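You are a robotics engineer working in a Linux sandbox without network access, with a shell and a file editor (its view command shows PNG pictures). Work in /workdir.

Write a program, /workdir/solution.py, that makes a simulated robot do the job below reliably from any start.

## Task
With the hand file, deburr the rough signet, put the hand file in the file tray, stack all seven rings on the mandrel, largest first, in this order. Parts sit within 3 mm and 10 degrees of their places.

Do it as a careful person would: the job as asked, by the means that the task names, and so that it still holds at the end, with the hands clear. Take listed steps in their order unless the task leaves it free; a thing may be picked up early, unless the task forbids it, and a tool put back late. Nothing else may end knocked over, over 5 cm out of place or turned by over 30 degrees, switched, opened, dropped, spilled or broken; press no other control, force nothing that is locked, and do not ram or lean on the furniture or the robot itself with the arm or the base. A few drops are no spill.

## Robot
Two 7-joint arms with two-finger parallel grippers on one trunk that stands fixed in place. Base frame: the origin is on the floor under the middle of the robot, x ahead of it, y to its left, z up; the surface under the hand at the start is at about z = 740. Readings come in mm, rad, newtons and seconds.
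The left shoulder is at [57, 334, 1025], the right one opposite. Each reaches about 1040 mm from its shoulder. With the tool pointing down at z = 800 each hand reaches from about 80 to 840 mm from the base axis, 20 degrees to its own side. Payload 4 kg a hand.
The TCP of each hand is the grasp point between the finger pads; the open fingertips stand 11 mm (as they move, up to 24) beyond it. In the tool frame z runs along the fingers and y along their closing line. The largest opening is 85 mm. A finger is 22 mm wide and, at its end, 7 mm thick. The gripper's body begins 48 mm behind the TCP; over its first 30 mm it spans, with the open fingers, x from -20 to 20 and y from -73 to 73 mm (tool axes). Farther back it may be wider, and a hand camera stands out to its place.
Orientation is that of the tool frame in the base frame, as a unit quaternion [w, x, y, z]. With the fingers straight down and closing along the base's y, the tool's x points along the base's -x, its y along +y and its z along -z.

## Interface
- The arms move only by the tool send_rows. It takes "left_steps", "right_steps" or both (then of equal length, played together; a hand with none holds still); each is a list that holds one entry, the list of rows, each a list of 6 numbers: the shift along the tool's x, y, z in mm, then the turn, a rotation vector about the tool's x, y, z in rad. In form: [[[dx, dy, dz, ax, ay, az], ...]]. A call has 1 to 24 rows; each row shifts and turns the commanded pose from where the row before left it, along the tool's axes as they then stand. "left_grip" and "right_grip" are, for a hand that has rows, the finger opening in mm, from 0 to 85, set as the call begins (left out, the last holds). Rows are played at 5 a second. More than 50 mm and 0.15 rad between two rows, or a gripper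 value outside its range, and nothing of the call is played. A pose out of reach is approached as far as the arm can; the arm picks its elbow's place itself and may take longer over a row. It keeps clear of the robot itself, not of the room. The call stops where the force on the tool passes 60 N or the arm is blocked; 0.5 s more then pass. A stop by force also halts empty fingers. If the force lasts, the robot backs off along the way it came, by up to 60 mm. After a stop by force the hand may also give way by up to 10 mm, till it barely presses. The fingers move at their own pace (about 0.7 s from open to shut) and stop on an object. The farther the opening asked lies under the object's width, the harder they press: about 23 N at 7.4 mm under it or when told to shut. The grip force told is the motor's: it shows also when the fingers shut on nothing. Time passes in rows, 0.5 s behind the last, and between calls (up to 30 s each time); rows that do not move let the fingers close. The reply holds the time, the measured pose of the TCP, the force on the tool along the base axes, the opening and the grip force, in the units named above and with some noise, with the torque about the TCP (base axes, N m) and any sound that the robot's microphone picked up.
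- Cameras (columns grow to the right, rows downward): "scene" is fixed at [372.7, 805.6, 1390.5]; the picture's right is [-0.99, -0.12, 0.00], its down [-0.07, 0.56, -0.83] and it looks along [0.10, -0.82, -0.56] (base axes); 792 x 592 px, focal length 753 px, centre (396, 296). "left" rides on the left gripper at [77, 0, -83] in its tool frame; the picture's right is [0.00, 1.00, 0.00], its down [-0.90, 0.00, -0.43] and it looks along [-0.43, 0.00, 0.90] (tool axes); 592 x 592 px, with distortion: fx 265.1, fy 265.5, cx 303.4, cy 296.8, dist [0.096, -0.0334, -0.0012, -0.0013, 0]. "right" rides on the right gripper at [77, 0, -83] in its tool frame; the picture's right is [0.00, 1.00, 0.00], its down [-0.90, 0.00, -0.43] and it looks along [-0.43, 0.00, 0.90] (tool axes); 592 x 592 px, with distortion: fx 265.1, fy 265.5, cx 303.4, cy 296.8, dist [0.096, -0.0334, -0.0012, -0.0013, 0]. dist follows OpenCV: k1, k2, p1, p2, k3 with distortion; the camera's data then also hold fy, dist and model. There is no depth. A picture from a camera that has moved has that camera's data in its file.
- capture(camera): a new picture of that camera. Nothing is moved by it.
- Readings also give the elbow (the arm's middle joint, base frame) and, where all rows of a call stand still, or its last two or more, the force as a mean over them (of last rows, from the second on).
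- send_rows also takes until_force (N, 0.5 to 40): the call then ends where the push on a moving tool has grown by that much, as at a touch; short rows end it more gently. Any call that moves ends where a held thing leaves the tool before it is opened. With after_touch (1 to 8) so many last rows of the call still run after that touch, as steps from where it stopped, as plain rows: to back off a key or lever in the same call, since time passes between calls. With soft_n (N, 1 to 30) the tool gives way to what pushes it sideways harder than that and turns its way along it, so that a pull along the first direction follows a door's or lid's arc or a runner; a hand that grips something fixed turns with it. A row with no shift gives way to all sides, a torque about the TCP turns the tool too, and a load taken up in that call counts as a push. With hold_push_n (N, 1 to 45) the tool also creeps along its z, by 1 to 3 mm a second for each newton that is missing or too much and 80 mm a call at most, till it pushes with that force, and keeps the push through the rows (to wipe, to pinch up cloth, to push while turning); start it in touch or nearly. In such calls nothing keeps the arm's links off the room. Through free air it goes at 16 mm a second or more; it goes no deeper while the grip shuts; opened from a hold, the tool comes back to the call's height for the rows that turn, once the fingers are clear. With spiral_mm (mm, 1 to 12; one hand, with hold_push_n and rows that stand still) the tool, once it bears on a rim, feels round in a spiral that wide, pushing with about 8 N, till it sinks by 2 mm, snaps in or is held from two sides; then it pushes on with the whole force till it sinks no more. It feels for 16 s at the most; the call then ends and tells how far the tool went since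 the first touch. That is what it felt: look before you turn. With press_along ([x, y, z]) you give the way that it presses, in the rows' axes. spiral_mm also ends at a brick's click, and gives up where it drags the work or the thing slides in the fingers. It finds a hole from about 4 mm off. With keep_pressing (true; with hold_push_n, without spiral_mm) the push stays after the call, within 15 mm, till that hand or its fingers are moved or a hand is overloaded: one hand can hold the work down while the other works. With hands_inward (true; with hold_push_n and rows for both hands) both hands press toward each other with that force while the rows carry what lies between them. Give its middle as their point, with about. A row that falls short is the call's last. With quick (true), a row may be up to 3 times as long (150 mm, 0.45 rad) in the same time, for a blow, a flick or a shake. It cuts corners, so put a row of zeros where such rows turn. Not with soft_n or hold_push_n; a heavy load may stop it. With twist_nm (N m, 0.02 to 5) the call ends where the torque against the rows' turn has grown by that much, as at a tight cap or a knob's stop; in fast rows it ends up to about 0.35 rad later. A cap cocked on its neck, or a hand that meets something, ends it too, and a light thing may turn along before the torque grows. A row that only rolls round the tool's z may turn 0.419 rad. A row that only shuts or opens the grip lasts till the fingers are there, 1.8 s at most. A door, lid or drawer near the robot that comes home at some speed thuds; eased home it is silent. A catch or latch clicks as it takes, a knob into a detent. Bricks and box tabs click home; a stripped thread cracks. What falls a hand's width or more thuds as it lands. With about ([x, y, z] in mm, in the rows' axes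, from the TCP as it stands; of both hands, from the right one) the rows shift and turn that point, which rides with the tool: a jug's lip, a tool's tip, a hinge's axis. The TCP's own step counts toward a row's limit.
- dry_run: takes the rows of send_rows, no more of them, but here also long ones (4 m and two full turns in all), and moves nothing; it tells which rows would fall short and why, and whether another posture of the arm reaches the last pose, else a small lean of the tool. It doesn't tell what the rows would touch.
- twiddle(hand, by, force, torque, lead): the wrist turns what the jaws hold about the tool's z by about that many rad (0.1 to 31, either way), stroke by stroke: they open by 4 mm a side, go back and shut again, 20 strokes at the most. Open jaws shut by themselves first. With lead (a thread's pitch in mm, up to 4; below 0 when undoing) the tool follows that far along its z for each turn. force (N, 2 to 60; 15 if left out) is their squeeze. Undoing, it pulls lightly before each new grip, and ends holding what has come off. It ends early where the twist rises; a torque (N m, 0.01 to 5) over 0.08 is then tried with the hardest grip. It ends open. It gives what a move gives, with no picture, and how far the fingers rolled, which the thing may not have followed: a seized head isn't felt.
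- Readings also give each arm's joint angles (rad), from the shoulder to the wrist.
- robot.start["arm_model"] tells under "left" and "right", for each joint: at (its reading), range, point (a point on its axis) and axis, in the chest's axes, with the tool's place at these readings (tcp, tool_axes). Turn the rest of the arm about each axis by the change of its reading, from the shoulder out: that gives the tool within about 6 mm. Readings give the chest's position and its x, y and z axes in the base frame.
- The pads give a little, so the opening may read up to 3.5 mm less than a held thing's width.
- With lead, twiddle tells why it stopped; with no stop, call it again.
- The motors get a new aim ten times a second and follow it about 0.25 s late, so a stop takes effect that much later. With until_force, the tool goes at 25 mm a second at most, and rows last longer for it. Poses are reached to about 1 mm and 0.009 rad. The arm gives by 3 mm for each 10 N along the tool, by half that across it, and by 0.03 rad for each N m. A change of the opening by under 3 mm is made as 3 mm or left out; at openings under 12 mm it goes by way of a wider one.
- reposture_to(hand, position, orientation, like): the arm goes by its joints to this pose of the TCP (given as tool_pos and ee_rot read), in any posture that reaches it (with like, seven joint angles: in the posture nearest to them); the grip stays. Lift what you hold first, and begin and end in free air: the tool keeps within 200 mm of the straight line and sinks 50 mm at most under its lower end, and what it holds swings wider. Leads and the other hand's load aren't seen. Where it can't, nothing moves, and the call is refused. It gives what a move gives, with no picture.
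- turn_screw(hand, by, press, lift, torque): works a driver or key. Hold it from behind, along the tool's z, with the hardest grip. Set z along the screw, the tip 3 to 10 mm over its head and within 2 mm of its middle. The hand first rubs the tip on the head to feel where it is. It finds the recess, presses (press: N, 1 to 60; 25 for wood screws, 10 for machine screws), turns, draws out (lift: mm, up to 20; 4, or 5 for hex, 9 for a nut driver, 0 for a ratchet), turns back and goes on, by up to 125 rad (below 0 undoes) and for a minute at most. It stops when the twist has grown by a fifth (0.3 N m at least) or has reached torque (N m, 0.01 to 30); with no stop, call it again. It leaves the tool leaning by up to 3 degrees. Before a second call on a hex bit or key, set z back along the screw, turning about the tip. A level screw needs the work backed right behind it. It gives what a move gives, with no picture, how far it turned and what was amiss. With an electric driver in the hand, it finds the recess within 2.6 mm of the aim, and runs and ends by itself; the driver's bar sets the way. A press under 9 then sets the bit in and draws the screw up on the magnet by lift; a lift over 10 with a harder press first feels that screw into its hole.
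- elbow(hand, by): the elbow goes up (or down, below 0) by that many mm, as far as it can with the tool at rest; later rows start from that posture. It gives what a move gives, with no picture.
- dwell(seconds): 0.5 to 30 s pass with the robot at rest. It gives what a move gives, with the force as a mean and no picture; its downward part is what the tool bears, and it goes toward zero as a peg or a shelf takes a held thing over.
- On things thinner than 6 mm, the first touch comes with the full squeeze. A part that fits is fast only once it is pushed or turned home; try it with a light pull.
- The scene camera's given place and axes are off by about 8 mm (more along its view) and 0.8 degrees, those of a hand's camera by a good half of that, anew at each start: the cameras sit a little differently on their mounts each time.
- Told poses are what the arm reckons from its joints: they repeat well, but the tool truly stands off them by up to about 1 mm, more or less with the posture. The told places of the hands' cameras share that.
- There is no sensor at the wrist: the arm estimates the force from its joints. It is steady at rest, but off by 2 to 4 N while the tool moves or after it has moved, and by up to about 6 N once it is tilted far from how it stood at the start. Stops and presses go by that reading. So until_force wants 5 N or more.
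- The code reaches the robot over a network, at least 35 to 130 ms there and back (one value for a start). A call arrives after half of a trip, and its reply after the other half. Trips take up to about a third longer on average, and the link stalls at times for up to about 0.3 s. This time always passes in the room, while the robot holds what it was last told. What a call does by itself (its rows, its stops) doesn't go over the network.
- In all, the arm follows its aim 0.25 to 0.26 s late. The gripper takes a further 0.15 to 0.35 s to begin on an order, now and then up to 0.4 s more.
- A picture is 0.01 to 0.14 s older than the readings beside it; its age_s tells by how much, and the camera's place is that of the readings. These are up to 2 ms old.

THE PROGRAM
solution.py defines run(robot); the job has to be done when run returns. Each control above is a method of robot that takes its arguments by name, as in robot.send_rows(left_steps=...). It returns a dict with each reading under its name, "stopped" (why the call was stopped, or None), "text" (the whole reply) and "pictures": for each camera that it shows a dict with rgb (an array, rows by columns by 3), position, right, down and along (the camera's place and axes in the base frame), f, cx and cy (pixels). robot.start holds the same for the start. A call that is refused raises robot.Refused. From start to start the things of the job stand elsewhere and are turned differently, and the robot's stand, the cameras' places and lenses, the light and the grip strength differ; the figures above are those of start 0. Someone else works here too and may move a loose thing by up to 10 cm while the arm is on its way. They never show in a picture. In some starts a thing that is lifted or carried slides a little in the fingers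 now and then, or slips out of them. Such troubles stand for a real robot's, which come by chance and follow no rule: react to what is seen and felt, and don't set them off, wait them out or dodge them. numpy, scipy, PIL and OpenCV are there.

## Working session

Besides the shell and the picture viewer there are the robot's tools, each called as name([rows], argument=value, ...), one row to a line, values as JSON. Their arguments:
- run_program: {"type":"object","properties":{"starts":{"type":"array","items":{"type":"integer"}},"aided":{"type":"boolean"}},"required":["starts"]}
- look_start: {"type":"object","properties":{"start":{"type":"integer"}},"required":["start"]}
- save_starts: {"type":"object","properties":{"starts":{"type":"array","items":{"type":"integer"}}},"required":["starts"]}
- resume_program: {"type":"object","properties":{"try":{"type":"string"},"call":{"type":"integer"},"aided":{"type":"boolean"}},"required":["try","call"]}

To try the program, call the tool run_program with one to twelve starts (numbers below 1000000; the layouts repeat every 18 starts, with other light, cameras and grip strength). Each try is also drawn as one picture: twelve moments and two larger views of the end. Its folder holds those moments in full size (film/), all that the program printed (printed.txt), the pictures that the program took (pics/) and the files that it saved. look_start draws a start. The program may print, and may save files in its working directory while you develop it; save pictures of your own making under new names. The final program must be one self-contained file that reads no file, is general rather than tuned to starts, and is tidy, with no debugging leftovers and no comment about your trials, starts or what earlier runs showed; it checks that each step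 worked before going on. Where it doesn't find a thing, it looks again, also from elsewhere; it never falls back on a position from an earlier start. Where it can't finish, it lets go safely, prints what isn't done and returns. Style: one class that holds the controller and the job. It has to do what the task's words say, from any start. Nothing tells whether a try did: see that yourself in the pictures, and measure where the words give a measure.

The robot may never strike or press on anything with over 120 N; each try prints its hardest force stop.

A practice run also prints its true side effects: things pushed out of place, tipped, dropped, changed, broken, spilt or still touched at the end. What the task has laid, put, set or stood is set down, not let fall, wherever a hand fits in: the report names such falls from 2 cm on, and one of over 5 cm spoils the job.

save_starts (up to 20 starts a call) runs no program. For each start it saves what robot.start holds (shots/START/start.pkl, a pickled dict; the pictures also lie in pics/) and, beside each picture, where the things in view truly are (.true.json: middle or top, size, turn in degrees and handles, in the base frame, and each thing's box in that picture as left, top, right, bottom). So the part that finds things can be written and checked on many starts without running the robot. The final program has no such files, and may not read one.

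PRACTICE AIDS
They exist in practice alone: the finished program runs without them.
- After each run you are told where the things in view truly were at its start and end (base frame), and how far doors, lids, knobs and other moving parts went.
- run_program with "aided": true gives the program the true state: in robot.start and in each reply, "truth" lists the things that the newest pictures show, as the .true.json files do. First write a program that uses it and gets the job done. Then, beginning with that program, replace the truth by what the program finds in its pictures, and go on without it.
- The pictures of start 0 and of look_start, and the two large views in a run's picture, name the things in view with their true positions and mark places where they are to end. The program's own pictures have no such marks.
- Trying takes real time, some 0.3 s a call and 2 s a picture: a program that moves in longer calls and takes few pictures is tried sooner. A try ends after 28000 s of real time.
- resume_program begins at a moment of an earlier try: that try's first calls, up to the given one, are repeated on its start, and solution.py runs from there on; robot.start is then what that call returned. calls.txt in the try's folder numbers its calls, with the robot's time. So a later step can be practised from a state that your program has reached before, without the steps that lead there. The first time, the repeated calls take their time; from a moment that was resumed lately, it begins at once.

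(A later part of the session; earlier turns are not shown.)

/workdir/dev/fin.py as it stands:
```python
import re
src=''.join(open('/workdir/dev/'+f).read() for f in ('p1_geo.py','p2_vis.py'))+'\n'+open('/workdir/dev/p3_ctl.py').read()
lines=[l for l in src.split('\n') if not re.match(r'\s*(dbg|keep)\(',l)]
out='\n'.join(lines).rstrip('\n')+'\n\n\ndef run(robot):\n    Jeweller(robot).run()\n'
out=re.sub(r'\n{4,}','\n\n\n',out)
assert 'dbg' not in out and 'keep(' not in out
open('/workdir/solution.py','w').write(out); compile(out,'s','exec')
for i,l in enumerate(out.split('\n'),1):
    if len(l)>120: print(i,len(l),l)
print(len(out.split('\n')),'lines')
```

run_program(starts=[305,307,109], aided=true)

```text
start 305: the program ran to its end; ended at 541 s after 336 calls; force stops 0; side effects: none; picture: runs/047_start305/film.png
truly, at the start (base frame, mm): hand file middle [585.0, -151.0, 748.0], turned -94.0 degrees; rough signet middle [609.0, 93.0, 745.0], turned -64.0 degrees; file tray top [430.0, -110.0, 744.0], turned -90.0 degrees; filigree ring middle [667.0, 93.0, 745.0], turned 18.0 degrees; filigree ring middle [426.0, 105.0, 745.0], turned -140.0 degrees; filigree ring middle [559.0, 50.0, 745.0], turned -102.0 degrees; plain band middle [670.0, -170.0, 745.0], turned 143.0 degrees; filigree ring middle [613.0, 21.0, 745.0], turned -144.0 degrees; filigree ring middle [698.0, -238.0, 745.0], turned 110.0 degrees; brooch case middle [520.0, 215.0, 754.0], turned -84.0 degrees; tin middle [620.0, 215.0, 752.0], turned -90.0 degrees; file tray middle [430.0, -110.0, 747.0], turned -90.0 degrees; teal box lid flap middle [560.0, 289.0, 741.0], turned to 0.0 degrees (shut 90.0, open 0.0)
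truly, at the end (base frame, mm): hand file middle [430.0, -109.0, 752.0], turned -90.0 degrees; rough signet middle [635.0, -90.0, 796.0], turned -89.0 degrees; file tray top [430.0, -110.0, 744.0], turned -90.0 degrees; filigree ring middle [635.0, -90.0, 767.0], turned 18.0 degrees; filigree ring middle [635.0, -90.0, 782.0], turned -175.0 degrees; filigree ring middle [635.0, -90.0, 810.0], turned -119.0 degrees; plain band middle [635.0, -90.0, 824.0], turned 141.0 degrees; filigree ring middle [635.0, -90.0, 838.0], turned -136.0 degrees; filigree ring middle [635.0, -90.0, 852.0], turned 112.0 degrees; teal box right back ear middle [429.0, 499.0, 741.0], turned to 0.0 degrees (shut 90.0, open 0.0); teal box right lid wing middle [441.0, 387.0, 741.0], turned to 0.0 degrees (shut 90.0, open 0.0); teal box right side middle [429.0, 607.0, 741.0], turned to 0.0 degrees (shut 90.0, open 0.0); teal box back wall middle [560.0, 496.0, 741.0], turned to -0.0 degrees (shut 90.0, open 0.0); teal box lid middle [560.0, 390.0, 741.0], turned to 0.0 degrees (shut 90.0, open 0.0); casket lid middle [575.0, -475.0, 756.0], turned -2.0 degrees; velvet liner middle [570.0, -588.0, 754.0], turned 1.0 degrees
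truly, parts that move: teal box lid flap turns from 90 (shut) to 0 (open) degrees: 0 at the start, 0 to 0 on the way, 0 at the end; teal box right back ear turns from 90 (shut) to 0 (open) degrees: 0 at the start, 0 to 0 on the way, 0 at the end; teal box right lid wing turns from 90 (shut) to 0 (open) degrees: 0 at the start, 0 to 0 on the way, 0 at the end; teal box right side turns from 90 (shut) to 0 (open) degrees: 0 at the start, 0 to 0 on the way, 0 at the end; teal box back wall turns from 90 (shut) to 0 (open) degrees: -0 at the start, -0 to -0 on the way, -0 at the end; teal box lid turns from 90 (shut) to 0 (open) degrees: 0 at the start, 0 to 0 on the way, 0 at the end; teal box left lid wing turns from 90 (shut) to 0 (open) degrees: 0 at the start, 0 to 0 on the way, 0 at the end
.1] -1.24 [ 1.1  1.2  1.1  1.2 -0.4  1.4 -1.8]
 grip 23.2 -0.3 27.0 [ 0.4  0.2  0.1  0.2 -0.1 -0.1]
   SIGNET [635. -93. 880.] 1 -91.0
 inhand 23.2 0.52 [-2.4  1. ] base 0.56 [ 0.3 -0.3] [-0.3  1.  -0.9  1.3  0.2  1.   1.2]
 seat True 0.7 [-0.1  0.4] [0.5 2.2 2.1] 23.2
-- call 272 t 444.6
stack 3 right [558.2  41.9 767.9  80.   33.    0. ] 60.0
 seen [ 1.   0.9 -0.  -0. ] [ 0.2 -0.3] 0.0 [ 0.   1.  -0.7  1.6  0.2  0.4  0.9]
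 grip 22.5 0.14 26.9 [-0.2  0.2 -0.5  0.2 -0.1 -0.1]
 inhand 22.5 0.49 [ 0.5 -0.9] base 0.48 [0.2 0.7] [-0.2  0.8 -0.7  1.6  0.1  0.5  0.8]
 seat True 0.6 [ 0.7 -0.2] [2.  0.2 2. ] 22.5
-- call 286 t 466.1
stack 4 right [ 666.5 -177.   767.9   60.    33.     0. ] 60.0
 seen [ 1.   0.4 -0. ] [ 0.2 -0.2] 0.0 [-0.4  1.  -0.7  1.6  0.1  0.4  1. ]
 grip 20.5 -0.6 26.9 [ 0.4 -0.4  0.8 -0.   0.3 -0. ]
 inhand 20.5 0.46 [ 0.4 -1.1] base 0.56 [-0.1 -0.3] [-0.2  0.8 -0.7  1.6  0.1  0.5  0.8]
 seat True 0.4 [0.1 0.6] [0.3 1.  1.8] 20.5
-- call 300 t 485.6
stack 5 left [610.4  27.3 767.9 -70.   33.    0. ] -60.0
 seen [1.  0.8] [-0.   0.3] 0.0 [ 0.2  0.8 -0.2  1.6 -0.8  0.5  1.6]
 grip 19.2 -0.18 26.6 [ 0.3  1.2 -0.   0.2 -0.3 -0.1]
 inhand 19.2 0.36 [0.1 0.2] base 0.58 [-0.5  0. ] [ 0.6  0.8  0.1  1.4 -0.7  0.6  1. ]
 seat True 1.0 [ 0.3 -0.1] [1.  2.8 0.9] 19.2
-- call 315 t 509.5
stack 6 right [ 693.3 -244.3  767.9   50.    33.     0. ] 60.0
 seen [1.] [ 0.3 -0.2] 0.0 [-0.4  1.  -0.6  1.5 -0.   0.4  1. ]
 grip 18.0 -0.04 26.7 [ 0.6  0.3  0.4 -0.2 -0.1  0.1]
 inhand 18.0 0.36 [-0.2  0.8] base 0.58 [-0.3 -0.3] [-0.2  0.7 -0.6  1.6 -0.   0.5  0.9]
 seat True 0.5 [ 0.6 -0.3] [2.6 0.2 1.1] 18.0
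-- call 330 t 533.3
 stowed (array([-0.7,  0.1]), np.float64(-179.78364795967195))
The job is done.
END|hand file|[430.0, -109.0, 752.0]|0|-90.0|203.0
END|rough signet|[635.0, -90.0, 796.0]|1|-89.0|24.0
END|filigree ring|[635.0, -90.0, 767.0]|0|18.0|27.0
END|filigree ring|[635.0, -90.0, 782.0]|1|-175.0|26.0
END|filigree ring|[635.0, -90.0, 810.0]|1|-119.0|23.0
END|plain band|[635.0, -90.0, 824.0]|1|141.0|21.0
END|filigree ring|[635.0, -90.0, 838.0]|1|-136.0|20.0
END|filigree ring|[635.0, -90.0, 852.0]|1|112.0|18.0
END|file tray|[430.0, -110.0, 747.0]|0|-90.0|254.0
............................................................................................................................................................................................................................................................................................................

start 307: the program ran to its end; ended at 501 s after 300 calls; force stops 0; side effects: none; picture: runs/047_start307/film.png
truly, at the start (base frame, mm): hand file middle [537.0, -212.0, 748.0], turned -63.0 degrees; rough signet middle [463.0, 95.0, 745.0], turned -141.0 degrees; file tray top [380.0, -60.0, 744.0], turned -90.0 degrees; filigree ring middle [651.0, -26.0, 745.0], turned -111.0 degrees; filigree ring middle [531.0, 103.0, 745.0], turned -110.0 degrees; filigree ring middle [602.0, 99.0, 745.0], turned 173.0 degrees; plain band middle [487.0, 140.0, 745.0], turned -92.0 degrees; filigree ring middle [560.0, 20.0, 745.0], turned -94.0 degrees; filigree ring middle [648.0, -150.0, 745.0], turned 43.0 degrees; brooch case middle [470.0, 265.0, 754.0], turned -84.0 degrees; tin middle [570.0, 265.0, 752.0], turned -90.0 degrees; casket lid middle [525.0, -425.0, 756.0], turned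 -2.0 degrees; file tray middle [380.0, -60.0, 747.0], turned -90.0 degrees; teal box lid flap middle [510.0, 339.0, 741.0], turned to 0.0 degrees (shut 90.0, open 0.0); leaflet middle [796.0, 75.0, 873.0], turned -94.0 degrees; velvet liner middle [520.0, -538.0, 754.0], turned 1.0 degrees
truly, at the end (base frame, mm): hand file middle [380.0, -61.0, 752.0], turned 90.0 degrees; rough signet middle [585.0, -41.0, 796.0], turned -90.0 degrees; file tray top [380.0, -60.0, 744.0], turned -90.0 degrees; filigree ring middle [585.0, -40.0, 810.0], turned 167.0 degrees; plain band middle [585.0, -40.0, 824.0], turned -107.0 degrees; filigree ring middle [585.0, -40.0, 838.0], turned -99.0 degrees; filigree ring middle [585.0, -40.0, 852.0], turned 55.0 degrees; casket lid middle [525.0, -425.0, 756.0], turned -2.0 degrees; velvet liner middle [520.0, -538.0, 754.0], turned 1.0 degrees; silver casket middle [513.0, -690.0, 772.0], turned -90.0 degrees
truly, parts that move: teal box lid flap turns from 90 (shut) to 0 (open) degrees: 0 at the start, 0 to 0 on the way, 0 at the end; teal box right lid wing turns from 90 (shut) to 0 (open) degrees: 0 at the start, 0 to 0 on the way, 0 at the end; teal box right back ear turns from 90 (shut) to 0 (open) degrees: 0 at the start, 0 to 0 on the way, 0 at the end; teal box lid turns from 90 (shut) to 0 (open) degrees: 0 at the start, 0 to 0 on the way, 0 at the end; teal box back wall turns from 90 (shut) to 0 (open) degrees: -0 at the start, -0 to -0 on the way, -0 at the end; teal box left lid wing turns from 90 (shut) to 0 (open) degrees: 0 at the start, 0 to 0 on the way, 0 at the end; teal box left back ear turns from 90 (shut) to 0 (open) degrees: 0 at the start, 0 to 0 on the way, 0 at the end
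9] -1.88 [ 1.1  1.1  0.6  1.2 -0.1  1.4 -2.2]
 grip 23.1 -0.4 28.5 [ 0.4 -0.   0.3  0.2 -0.2  0.3]
   SIGNET [585. -42. 879.] 1 -91.0
 inhand 23.1 0.53 [-1.2  1. ] base 0.56 [-0.  -0.3] [-0.3  1.1 -1.2  1.4  0.6  0.9  0.8]
 seat True 1.3 [-0.7 -0.1] [ 0.3 -1.3  2.2] 23.1
-- call 234 t 392.1
stack 3 left [599.  105.4 767.9 -70.   33.    0. ] -75.0
 seen [ 1.   0.9  0.  -0. ] [-0.3 -0.2] 0.0 [-0.1  0.8 -0.3  1.7 -0.6  0.4  1.7]
 grip 22.9 0.54 28.7 [ 0.6  0.  -0.4  0.3  0.1 -0.2]
 inhand 22.9 0.51 [-0.4 -0.1] base 0.6 [-0.2 -0.8] [ 0.3  0.7 -0.2  1.5 -0.5  0.6  1.3]
 seat True 0.7 [-0.1  0.3] [-0.1 -1.6  0.1] 22.9
-- call 249 t 417.8
stack 4 right [486.5 132.7 767.9  90.   33.    0. ] 75.0
 seen [ 1.   0.5 -0. ] [-0.1 -0.3] 0.0 [ 0.1  1.1 -0.9  1.6  0.6  0.5  0.5]
 grip 20.3 -0.8 28.5 [ 0.3 -0.  -0.8 -0.  -0.1 -0.1]
 inhand 20.3 0.41 [ 1.  -0.8] base 0.48 [0.1 0.5] [-0.3  0.9 -1.1  1.6  0.5  0.6  0.6]
 seat True 0.8 [ 0.7 -0.2] [ 0.5 -0.6  2. ] 20.3
-- call 264 t 444.4
stack 5 left [556.6  27.3 767.9 -70.   33.    0. ] -75.0
 seen [1.  0.8] [-0.4 -0.3] 0.0 [ 0.1  0.8 -0.4  1.8 -0.6  0.3  1.5]
 grip 19.2 -0.18 28.9 [ 0.4 -0.1 -0.  -0.2  0.2 -0.1]
 inhand 19.2 0.43 [-0.1 -2. ] base 0.6 [-0.5  0.1] [ 0.3  0.7 -0.2  1.5 -0.5  0.6  1.3]
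 seat True 0.5 [0.5 0. ] [-1.6 -1.7  0.6] 19.2
-- call 279 t 468.7
stack 6 right [ 643.3 -156.7  767.9   60.    33.     0. ] 75.0
 seen [1.] [ 0.3 -1. ] 0.0 [-0.4  1.  -0.9  1.6  0.6  0.4  0.5]
 grip 17.9 -0.14 29.1 [ 1.1 -0.1 -0.   0.1 -0.   0.1]
 inhand 17.9 0.31 [ 1.4 -0.7] base 0.62 [-0.4 -0.7] [-0.3  0.9 -1.1  1.6  0.5  0.6  0.6]
 seat True 0.7 [0.6 0.3] [3.8 1.4 4.2] 17.9
-- call 294 t 492.6
 stowed (array([-0.2, -0.5]), np.float64(0.06644295224316465))
The job is done.
END|hand file|[380.0, -61.0, 752.0]|0|90.0|203.0
END|rough signet|[585.0, -41.0, 796.0]|1|-90.0|24.0
END|filigree ring|[585.0, -40.0, 767.0]|0|-104.0|27.0
END|filigree ring|[585.0, -40.0, 782.0]|1|-127.0|26.0
END|filigree ring|[585.0, -40.0, 810.0]|1|167.0|23.0
END|plain band|[585.0, -40.0, 824.0]|0|-107.0|21.0
END|filigree ring|[585.0, -40.0, 838.0]|0|-99.0|20.0
END|filigree ring|[585.0, -40.0, 852.0]|1|55.0|18.0
END|file tray|[380.0, -60.0, 747.0]|0|-90.0|254.0
............................................................................................................................................................................................................................................................................................................

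start 109: the program ran to its end; ended at 549 s after 346 calls; force stops 0; side effects: none; picture: runs/047_start109/film.png
truly, at the start (base frame, mm): hand file middle [537.0, -212.0, 748.0], turned -63.0 degrees; rough signet middle [463.0, 95.0, 745.0], turned -141.0 degrees; file tray top [380.0, -60.0, 744.0], turned -90.0 degrees; filigree ring middle [651.0, -26.0, 745.0], turned -111.0 degrees; filigree ring middle [531.0, 103.0, 745.0], turned -110.0 degrees; filigree ring middle [602.0, 99.0, 745.0], turned 173.0 degrees; plain band middle [487.0, 140.0, 745.0], turned -92.0 degrees; filigree ring middle [560.0, 20.0, 745.0], turned -94.0 degrees; filigree ring middle [648.0, -150.0, 745.0], turned 43.0 degrees; file tray middle [380.0, -60.0, 747.0], turned -90.0 degrees; casket lid middle [525.0, -425.0, 756.0], turned -2.0 degrees; brooch case middle [470.0, 265.0, 754.0], turned -84.0 degrees
truly, at the end (base frame, mm): hand file middle [380.0, -60.0, 752.0], turned 90.0 degrees; rough signet middle [585.0, -40.0, 796.0], turned -90.0 degrees; file tray top [380.0, -60.0, 744.0], turned -90.0 degrees; filigree ring middle [585.0, -40.0, 767.0], turned -102.0 degrees; filigree ring middle [585.0, -40.0, 782.0], turned -123.0 degrees; filigree ring middle [585.0, -40.0, 810.0], turned 167.0 degrees; plain band middle [585.0, -40.0, 824.0], turned -107.0 degrees; filigree ring middle [585.0, -40.0, 838.0], turned -101.0 degrees; filigree ring middle [585.0, -40.0, 852.0], turned 58.0 degrees; casket lid middle [525.0, -425.0, 756.0], turned -2.0 degrees; velvet liner middle [520.0, -538.0, 754.0], turned 1.0 degrees; brooch case middle [470.0, 265.0, 754.0], turned -84.0 degrees; silver casket middle [513.0, -690.0, 772.0],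 turned -90.0 degrees
truly, parts that move: teal box right lid wing turns from 90 (shut) to 0 (open) degrees: 0 at the start, 0 to 0 on the way, 0 at the end; teal box right back ear turns from 90 (shut) to 0 (open) degrees: 0 at the start, 0 to 0 on the way, 0 at the end; teal box lid turns from 90 (shut) to 0 (open) degrees: 0 at the start, 0 to 0 on the way, 0 at the end; teal box back wall turns from 90 (shut) to 0 (open) degrees: -0 at the start, -0 to -0 on the way, -0 at the end; teal box lid flap turns from 90 (shut) to 0 (open) degrees: 0 at the start, 0 to 0 on the way, 0 at the end; teal box right side turns from 90 (shut) to 0 (open) degrees: 0 at the start, 0 to 0 on the way, 0 at the end; teal box left lid wing turns from 90 (shut) to 0 (open) degrees: 0 at the start, 0 to 0 on the way, 0 at the end
2  1.4 -2.2]
 grip 23.2 -0.3 23.1 [ 0.1  0.7  0.6  0.3 -0.1 -0. ]
   SIGNET [586. -40. 880.] 1 -91.0
 inhand 23.2 0.67 [ 1.  -0.8] base 0.46 [-0.1  0.7] [-0.3  1.  -1.2  1.4  0.5  0.9  0.9]
 seat True 1.1 [0.3 0.1] [-3.1  1.3  1. ] 23.2
-- call 280 t 443.5
stack 3 left [600.3 106.5 767.9 -70.   33.    0. ] -75.0
   SIGNET [585. -40. 796.] 0 -90.0
 seen [ 1.  1.  0. -0.] [-0.2 -0.2] 0.0 [ 0.   0.8 -0.2  1.7 -0.8  0.5  1.8]
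 grip 22.8 0.44 22.9 [ 0.9 -0.8  0.7 -0.2 -0.2 -0.1]
 inhand 22.8 0.5 [-0.6 -0.7] base 0.42 [-0.  -0.8] [ 0.4  0.7 -0.1  1.5 -0.7  0.7  1.4]
 seat True 0.2 [-0.6  0.8] [ 1.2  1.5 -0.4] 22.8
-- call 295 t 469.2
stack 4 right [487.8 133.9 767.9  90.   33.    0. ] 75.0
 seen [1.  0.2 0. ] [0.2 0.1] -0.0 [ 0.1  1.1 -0.9  1.6  0.6  0.4  0.5]
 grip 20.4 -0.7 22.9 [-0.2 -0.1  0.3 -0.4 -0.2  0. ]
 inhand 20.4 0.47 [0.1 0.2] base 0.52 [-0.2 -0.3] [-0.3  0.9 -1.   1.6  0.5  0.6  0.6]
 seat True 0.3 [ 0.2 -1.2] [-4.1  1.3  0.4] 20.4
-- call 310 t 494.8
stack 5 left [557.8  28.2 767.9 -70.   33.    0. ] -75.0
 seen [1. 1.] [-0.  -0.1] 0.0 [ 0.1  0.8 -0.3  1.8 -0.8  0.3  1.7]
 grip 19.2 -0.18 23.0 [-0.4 -0.3 -0.  -0.   0.   0. ]
 inhand 19.2 0.47 [-0.5 -0.9] base 0.6 [-0.2  0.3] [ 0.3  0.7 -0.1  1.5 -0.6  0.7  1.4]
 seat True 0.7 [-0.7 -0.2] [ 0.9  0.5 -1. ] 19.2
-- call 325 t 518.1
stack 6 right [ 644.5 -156.   767.9   60.    33.     0. ] 75.0
 seen [0.9] [ 0.5 -0.6] 0.0 [-0.4  1.  -0.9  1.6  0.6  0.4  0.6]
 grip 18.0 -0.04 23.0 [ 0.9  0.6  0.2  0.1  0.  -0. ]
 inhand 18.0 0.42 [-0.5  0.3] base 0.58 [-0.1 -0.5] [-0.3  0.9 -1.1  1.6  0.5  0.6  0.6]
 seat True 0.8 [-0.5  0.5] [-3.5 -0.1  1.7] 18.0
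-- call 340 t 541.0
 stowed (array([ 0.1, -0.3]), np.float64(-0.18671925531506872))
The job is done.
END|hand file|[380.0, -60.0, 752.0]|0|90.0|203.0
END|rough signet|[585.0, -40.0, 796.0]|0|-90.0|24.0
END|filigree ring|[585.0, -40.0, 767.0]|0|-102.0|27.0
END|filigree ring|[585.0, -40.0, 782.0]|1|-123.0|26.0
END|filigree ring|[585.0, -40.0, 810.0]|1|167.0|23.0
END|plain band|[585.0, -40.0, 824.0]|1|-107.0|21.0
END|filigree ring|[585.0, -40.0, 838.0]|1|-101.0|20.0
END|filigree ring|[585.0, -40.0, 852.0]|0|58.0|18.0
END|file tray|[380.0, -60.0, 747.0]|0|-90.0|254.0
............................................................................................................................................................................................................................................................................................................
```

```bash
cd /workdir && cp dev/final_v2.py solution.py; for n in 305 307 109; do d=$(ls -d runs/*_start$n | tail -1); echo "== $d"; grep "Setback\|DRIFT\|^filing\|^ burr\|mark\|creep\|is done\|Not done" $d/printed.txt | cut -c1-130; done
```

```text
== runs/047_start305
filing [ 618.5 -210.7  765.8   86.3    0.     0. ] -33.0 180 0.0
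   DRIFT [-2.4  0.6]
   DRIFT [-2.4  0.6]
 burr 0 0.88 [ 0.2 -0.2]
  mark 0.52
  creep -2.5
   DRIFT [-10.8   0.8]
 burr 36 0.87 [0. 0.]
  mark -0.1
  creep -10.0
   DRIFT [-15.3   1.5]
 burr 72 0.88 [ 0.  -0.2]
  mark -0.1
The job is done.
== runs/047_start307
filing [ 517.3 -173.6  767.6  -63.4   12.     0. ] -42.0 0 12.0
   DRIFT [-1.9 -0. ]
   DRIFT [-1.9 -0.1]
 burr 0 0.93 [-0.4  0. ]
  mark 0.5
  creep -0.5
   DRIFT [-13.9   0.3]
 burr 36 0.94 [0.  0.2]
  mark -0.21
  creep -13.5
   DRIFT [-3.4  1.2]
 burr 72 0.94 [ 0.  -0.2]
  mark -0.1
The job is done.
== runs/047_start109
filing [ 518.2 -172.3  767.6  -63.6   12.     0. ] -42.0 0 12.0
   DRIFT [-1.8 -0.4]
   DRIFT [-1.9 -0.4]
 burr 0 0.92 [-0.2  0.2]
  mark 0.79
  creep 1.5
   DRIFT [-14.9   0.2]
 burr 36 0.95 [0.2 0. ]
  mark -0.22
  creep -13.5
   DRIFT [-17.4   1. ]
 burr 72 0.96 [0.  0.2]
  mark -0.15
The job is done.
```

```bash
cd /workdir && python dev/fin.py && cp solution.py dev/final_v3.py && diff dev/final_v2.py solution.py
```

```text
1590 lines
645a646,653
> def file_creep(view, middle, yaw, pitch):
>     """How far a held file has crept along itself from this place, by the tip of its grey blade; 0 if unclear."""
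>     strip = grid([FILE_HALF[0] - 14.0, 0.0], [24.0, 2.0], 0.5)
>     grey = greyness(tones(view, middle + at_height(strip, -BLADE_HALF[1]) @ tool_axes(yaw, pitch).T)).mean(axis=1)
>     score = np.nancumsum(grey - 0.18)
>     return strip[score.argmax(), 0, 0] - FILE_HALF[0] if score.max() > 1.0 else 0.0
> 
> 
1473c1481,1483
<             self.file_bout(signet)
---
>             (place, axes), (_, yaw, pitch) = self.frame("right"), self.file_on_burr(signet, self.FILE_CLEAR)
>             creep = file_creep(view, place + axes @ self.load["right"].point, yaw, pitch)
>             self.file_bout(signet, np.clip(creep, -20.0, 0.0))
1481c1491
<     def file_bout(self, signet):
---
>     def file_bout(self, signet, creep):
1483c1493
<         threes, from either end in turn, so that the handle does not creep along in the fingers."""
---
>         threes, from either end in turn, so that the handle creeps little; the first new grip makes up for that."""
1501c1511
<                 start = self.regrip_file(begin)
---
>                 start, creep = self.regrip_file(begin, creep * toward(signet.yaw)), 0.0
1511c1521
<     def regrip_file(self, level):
---
>     def regrip_file(self, level, shift):
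1517c1527
<         grasp = np.r_[here[:2], level[2:]]
---
>         grasp = np.r_[here[:2] + shift, level[2:]]
```

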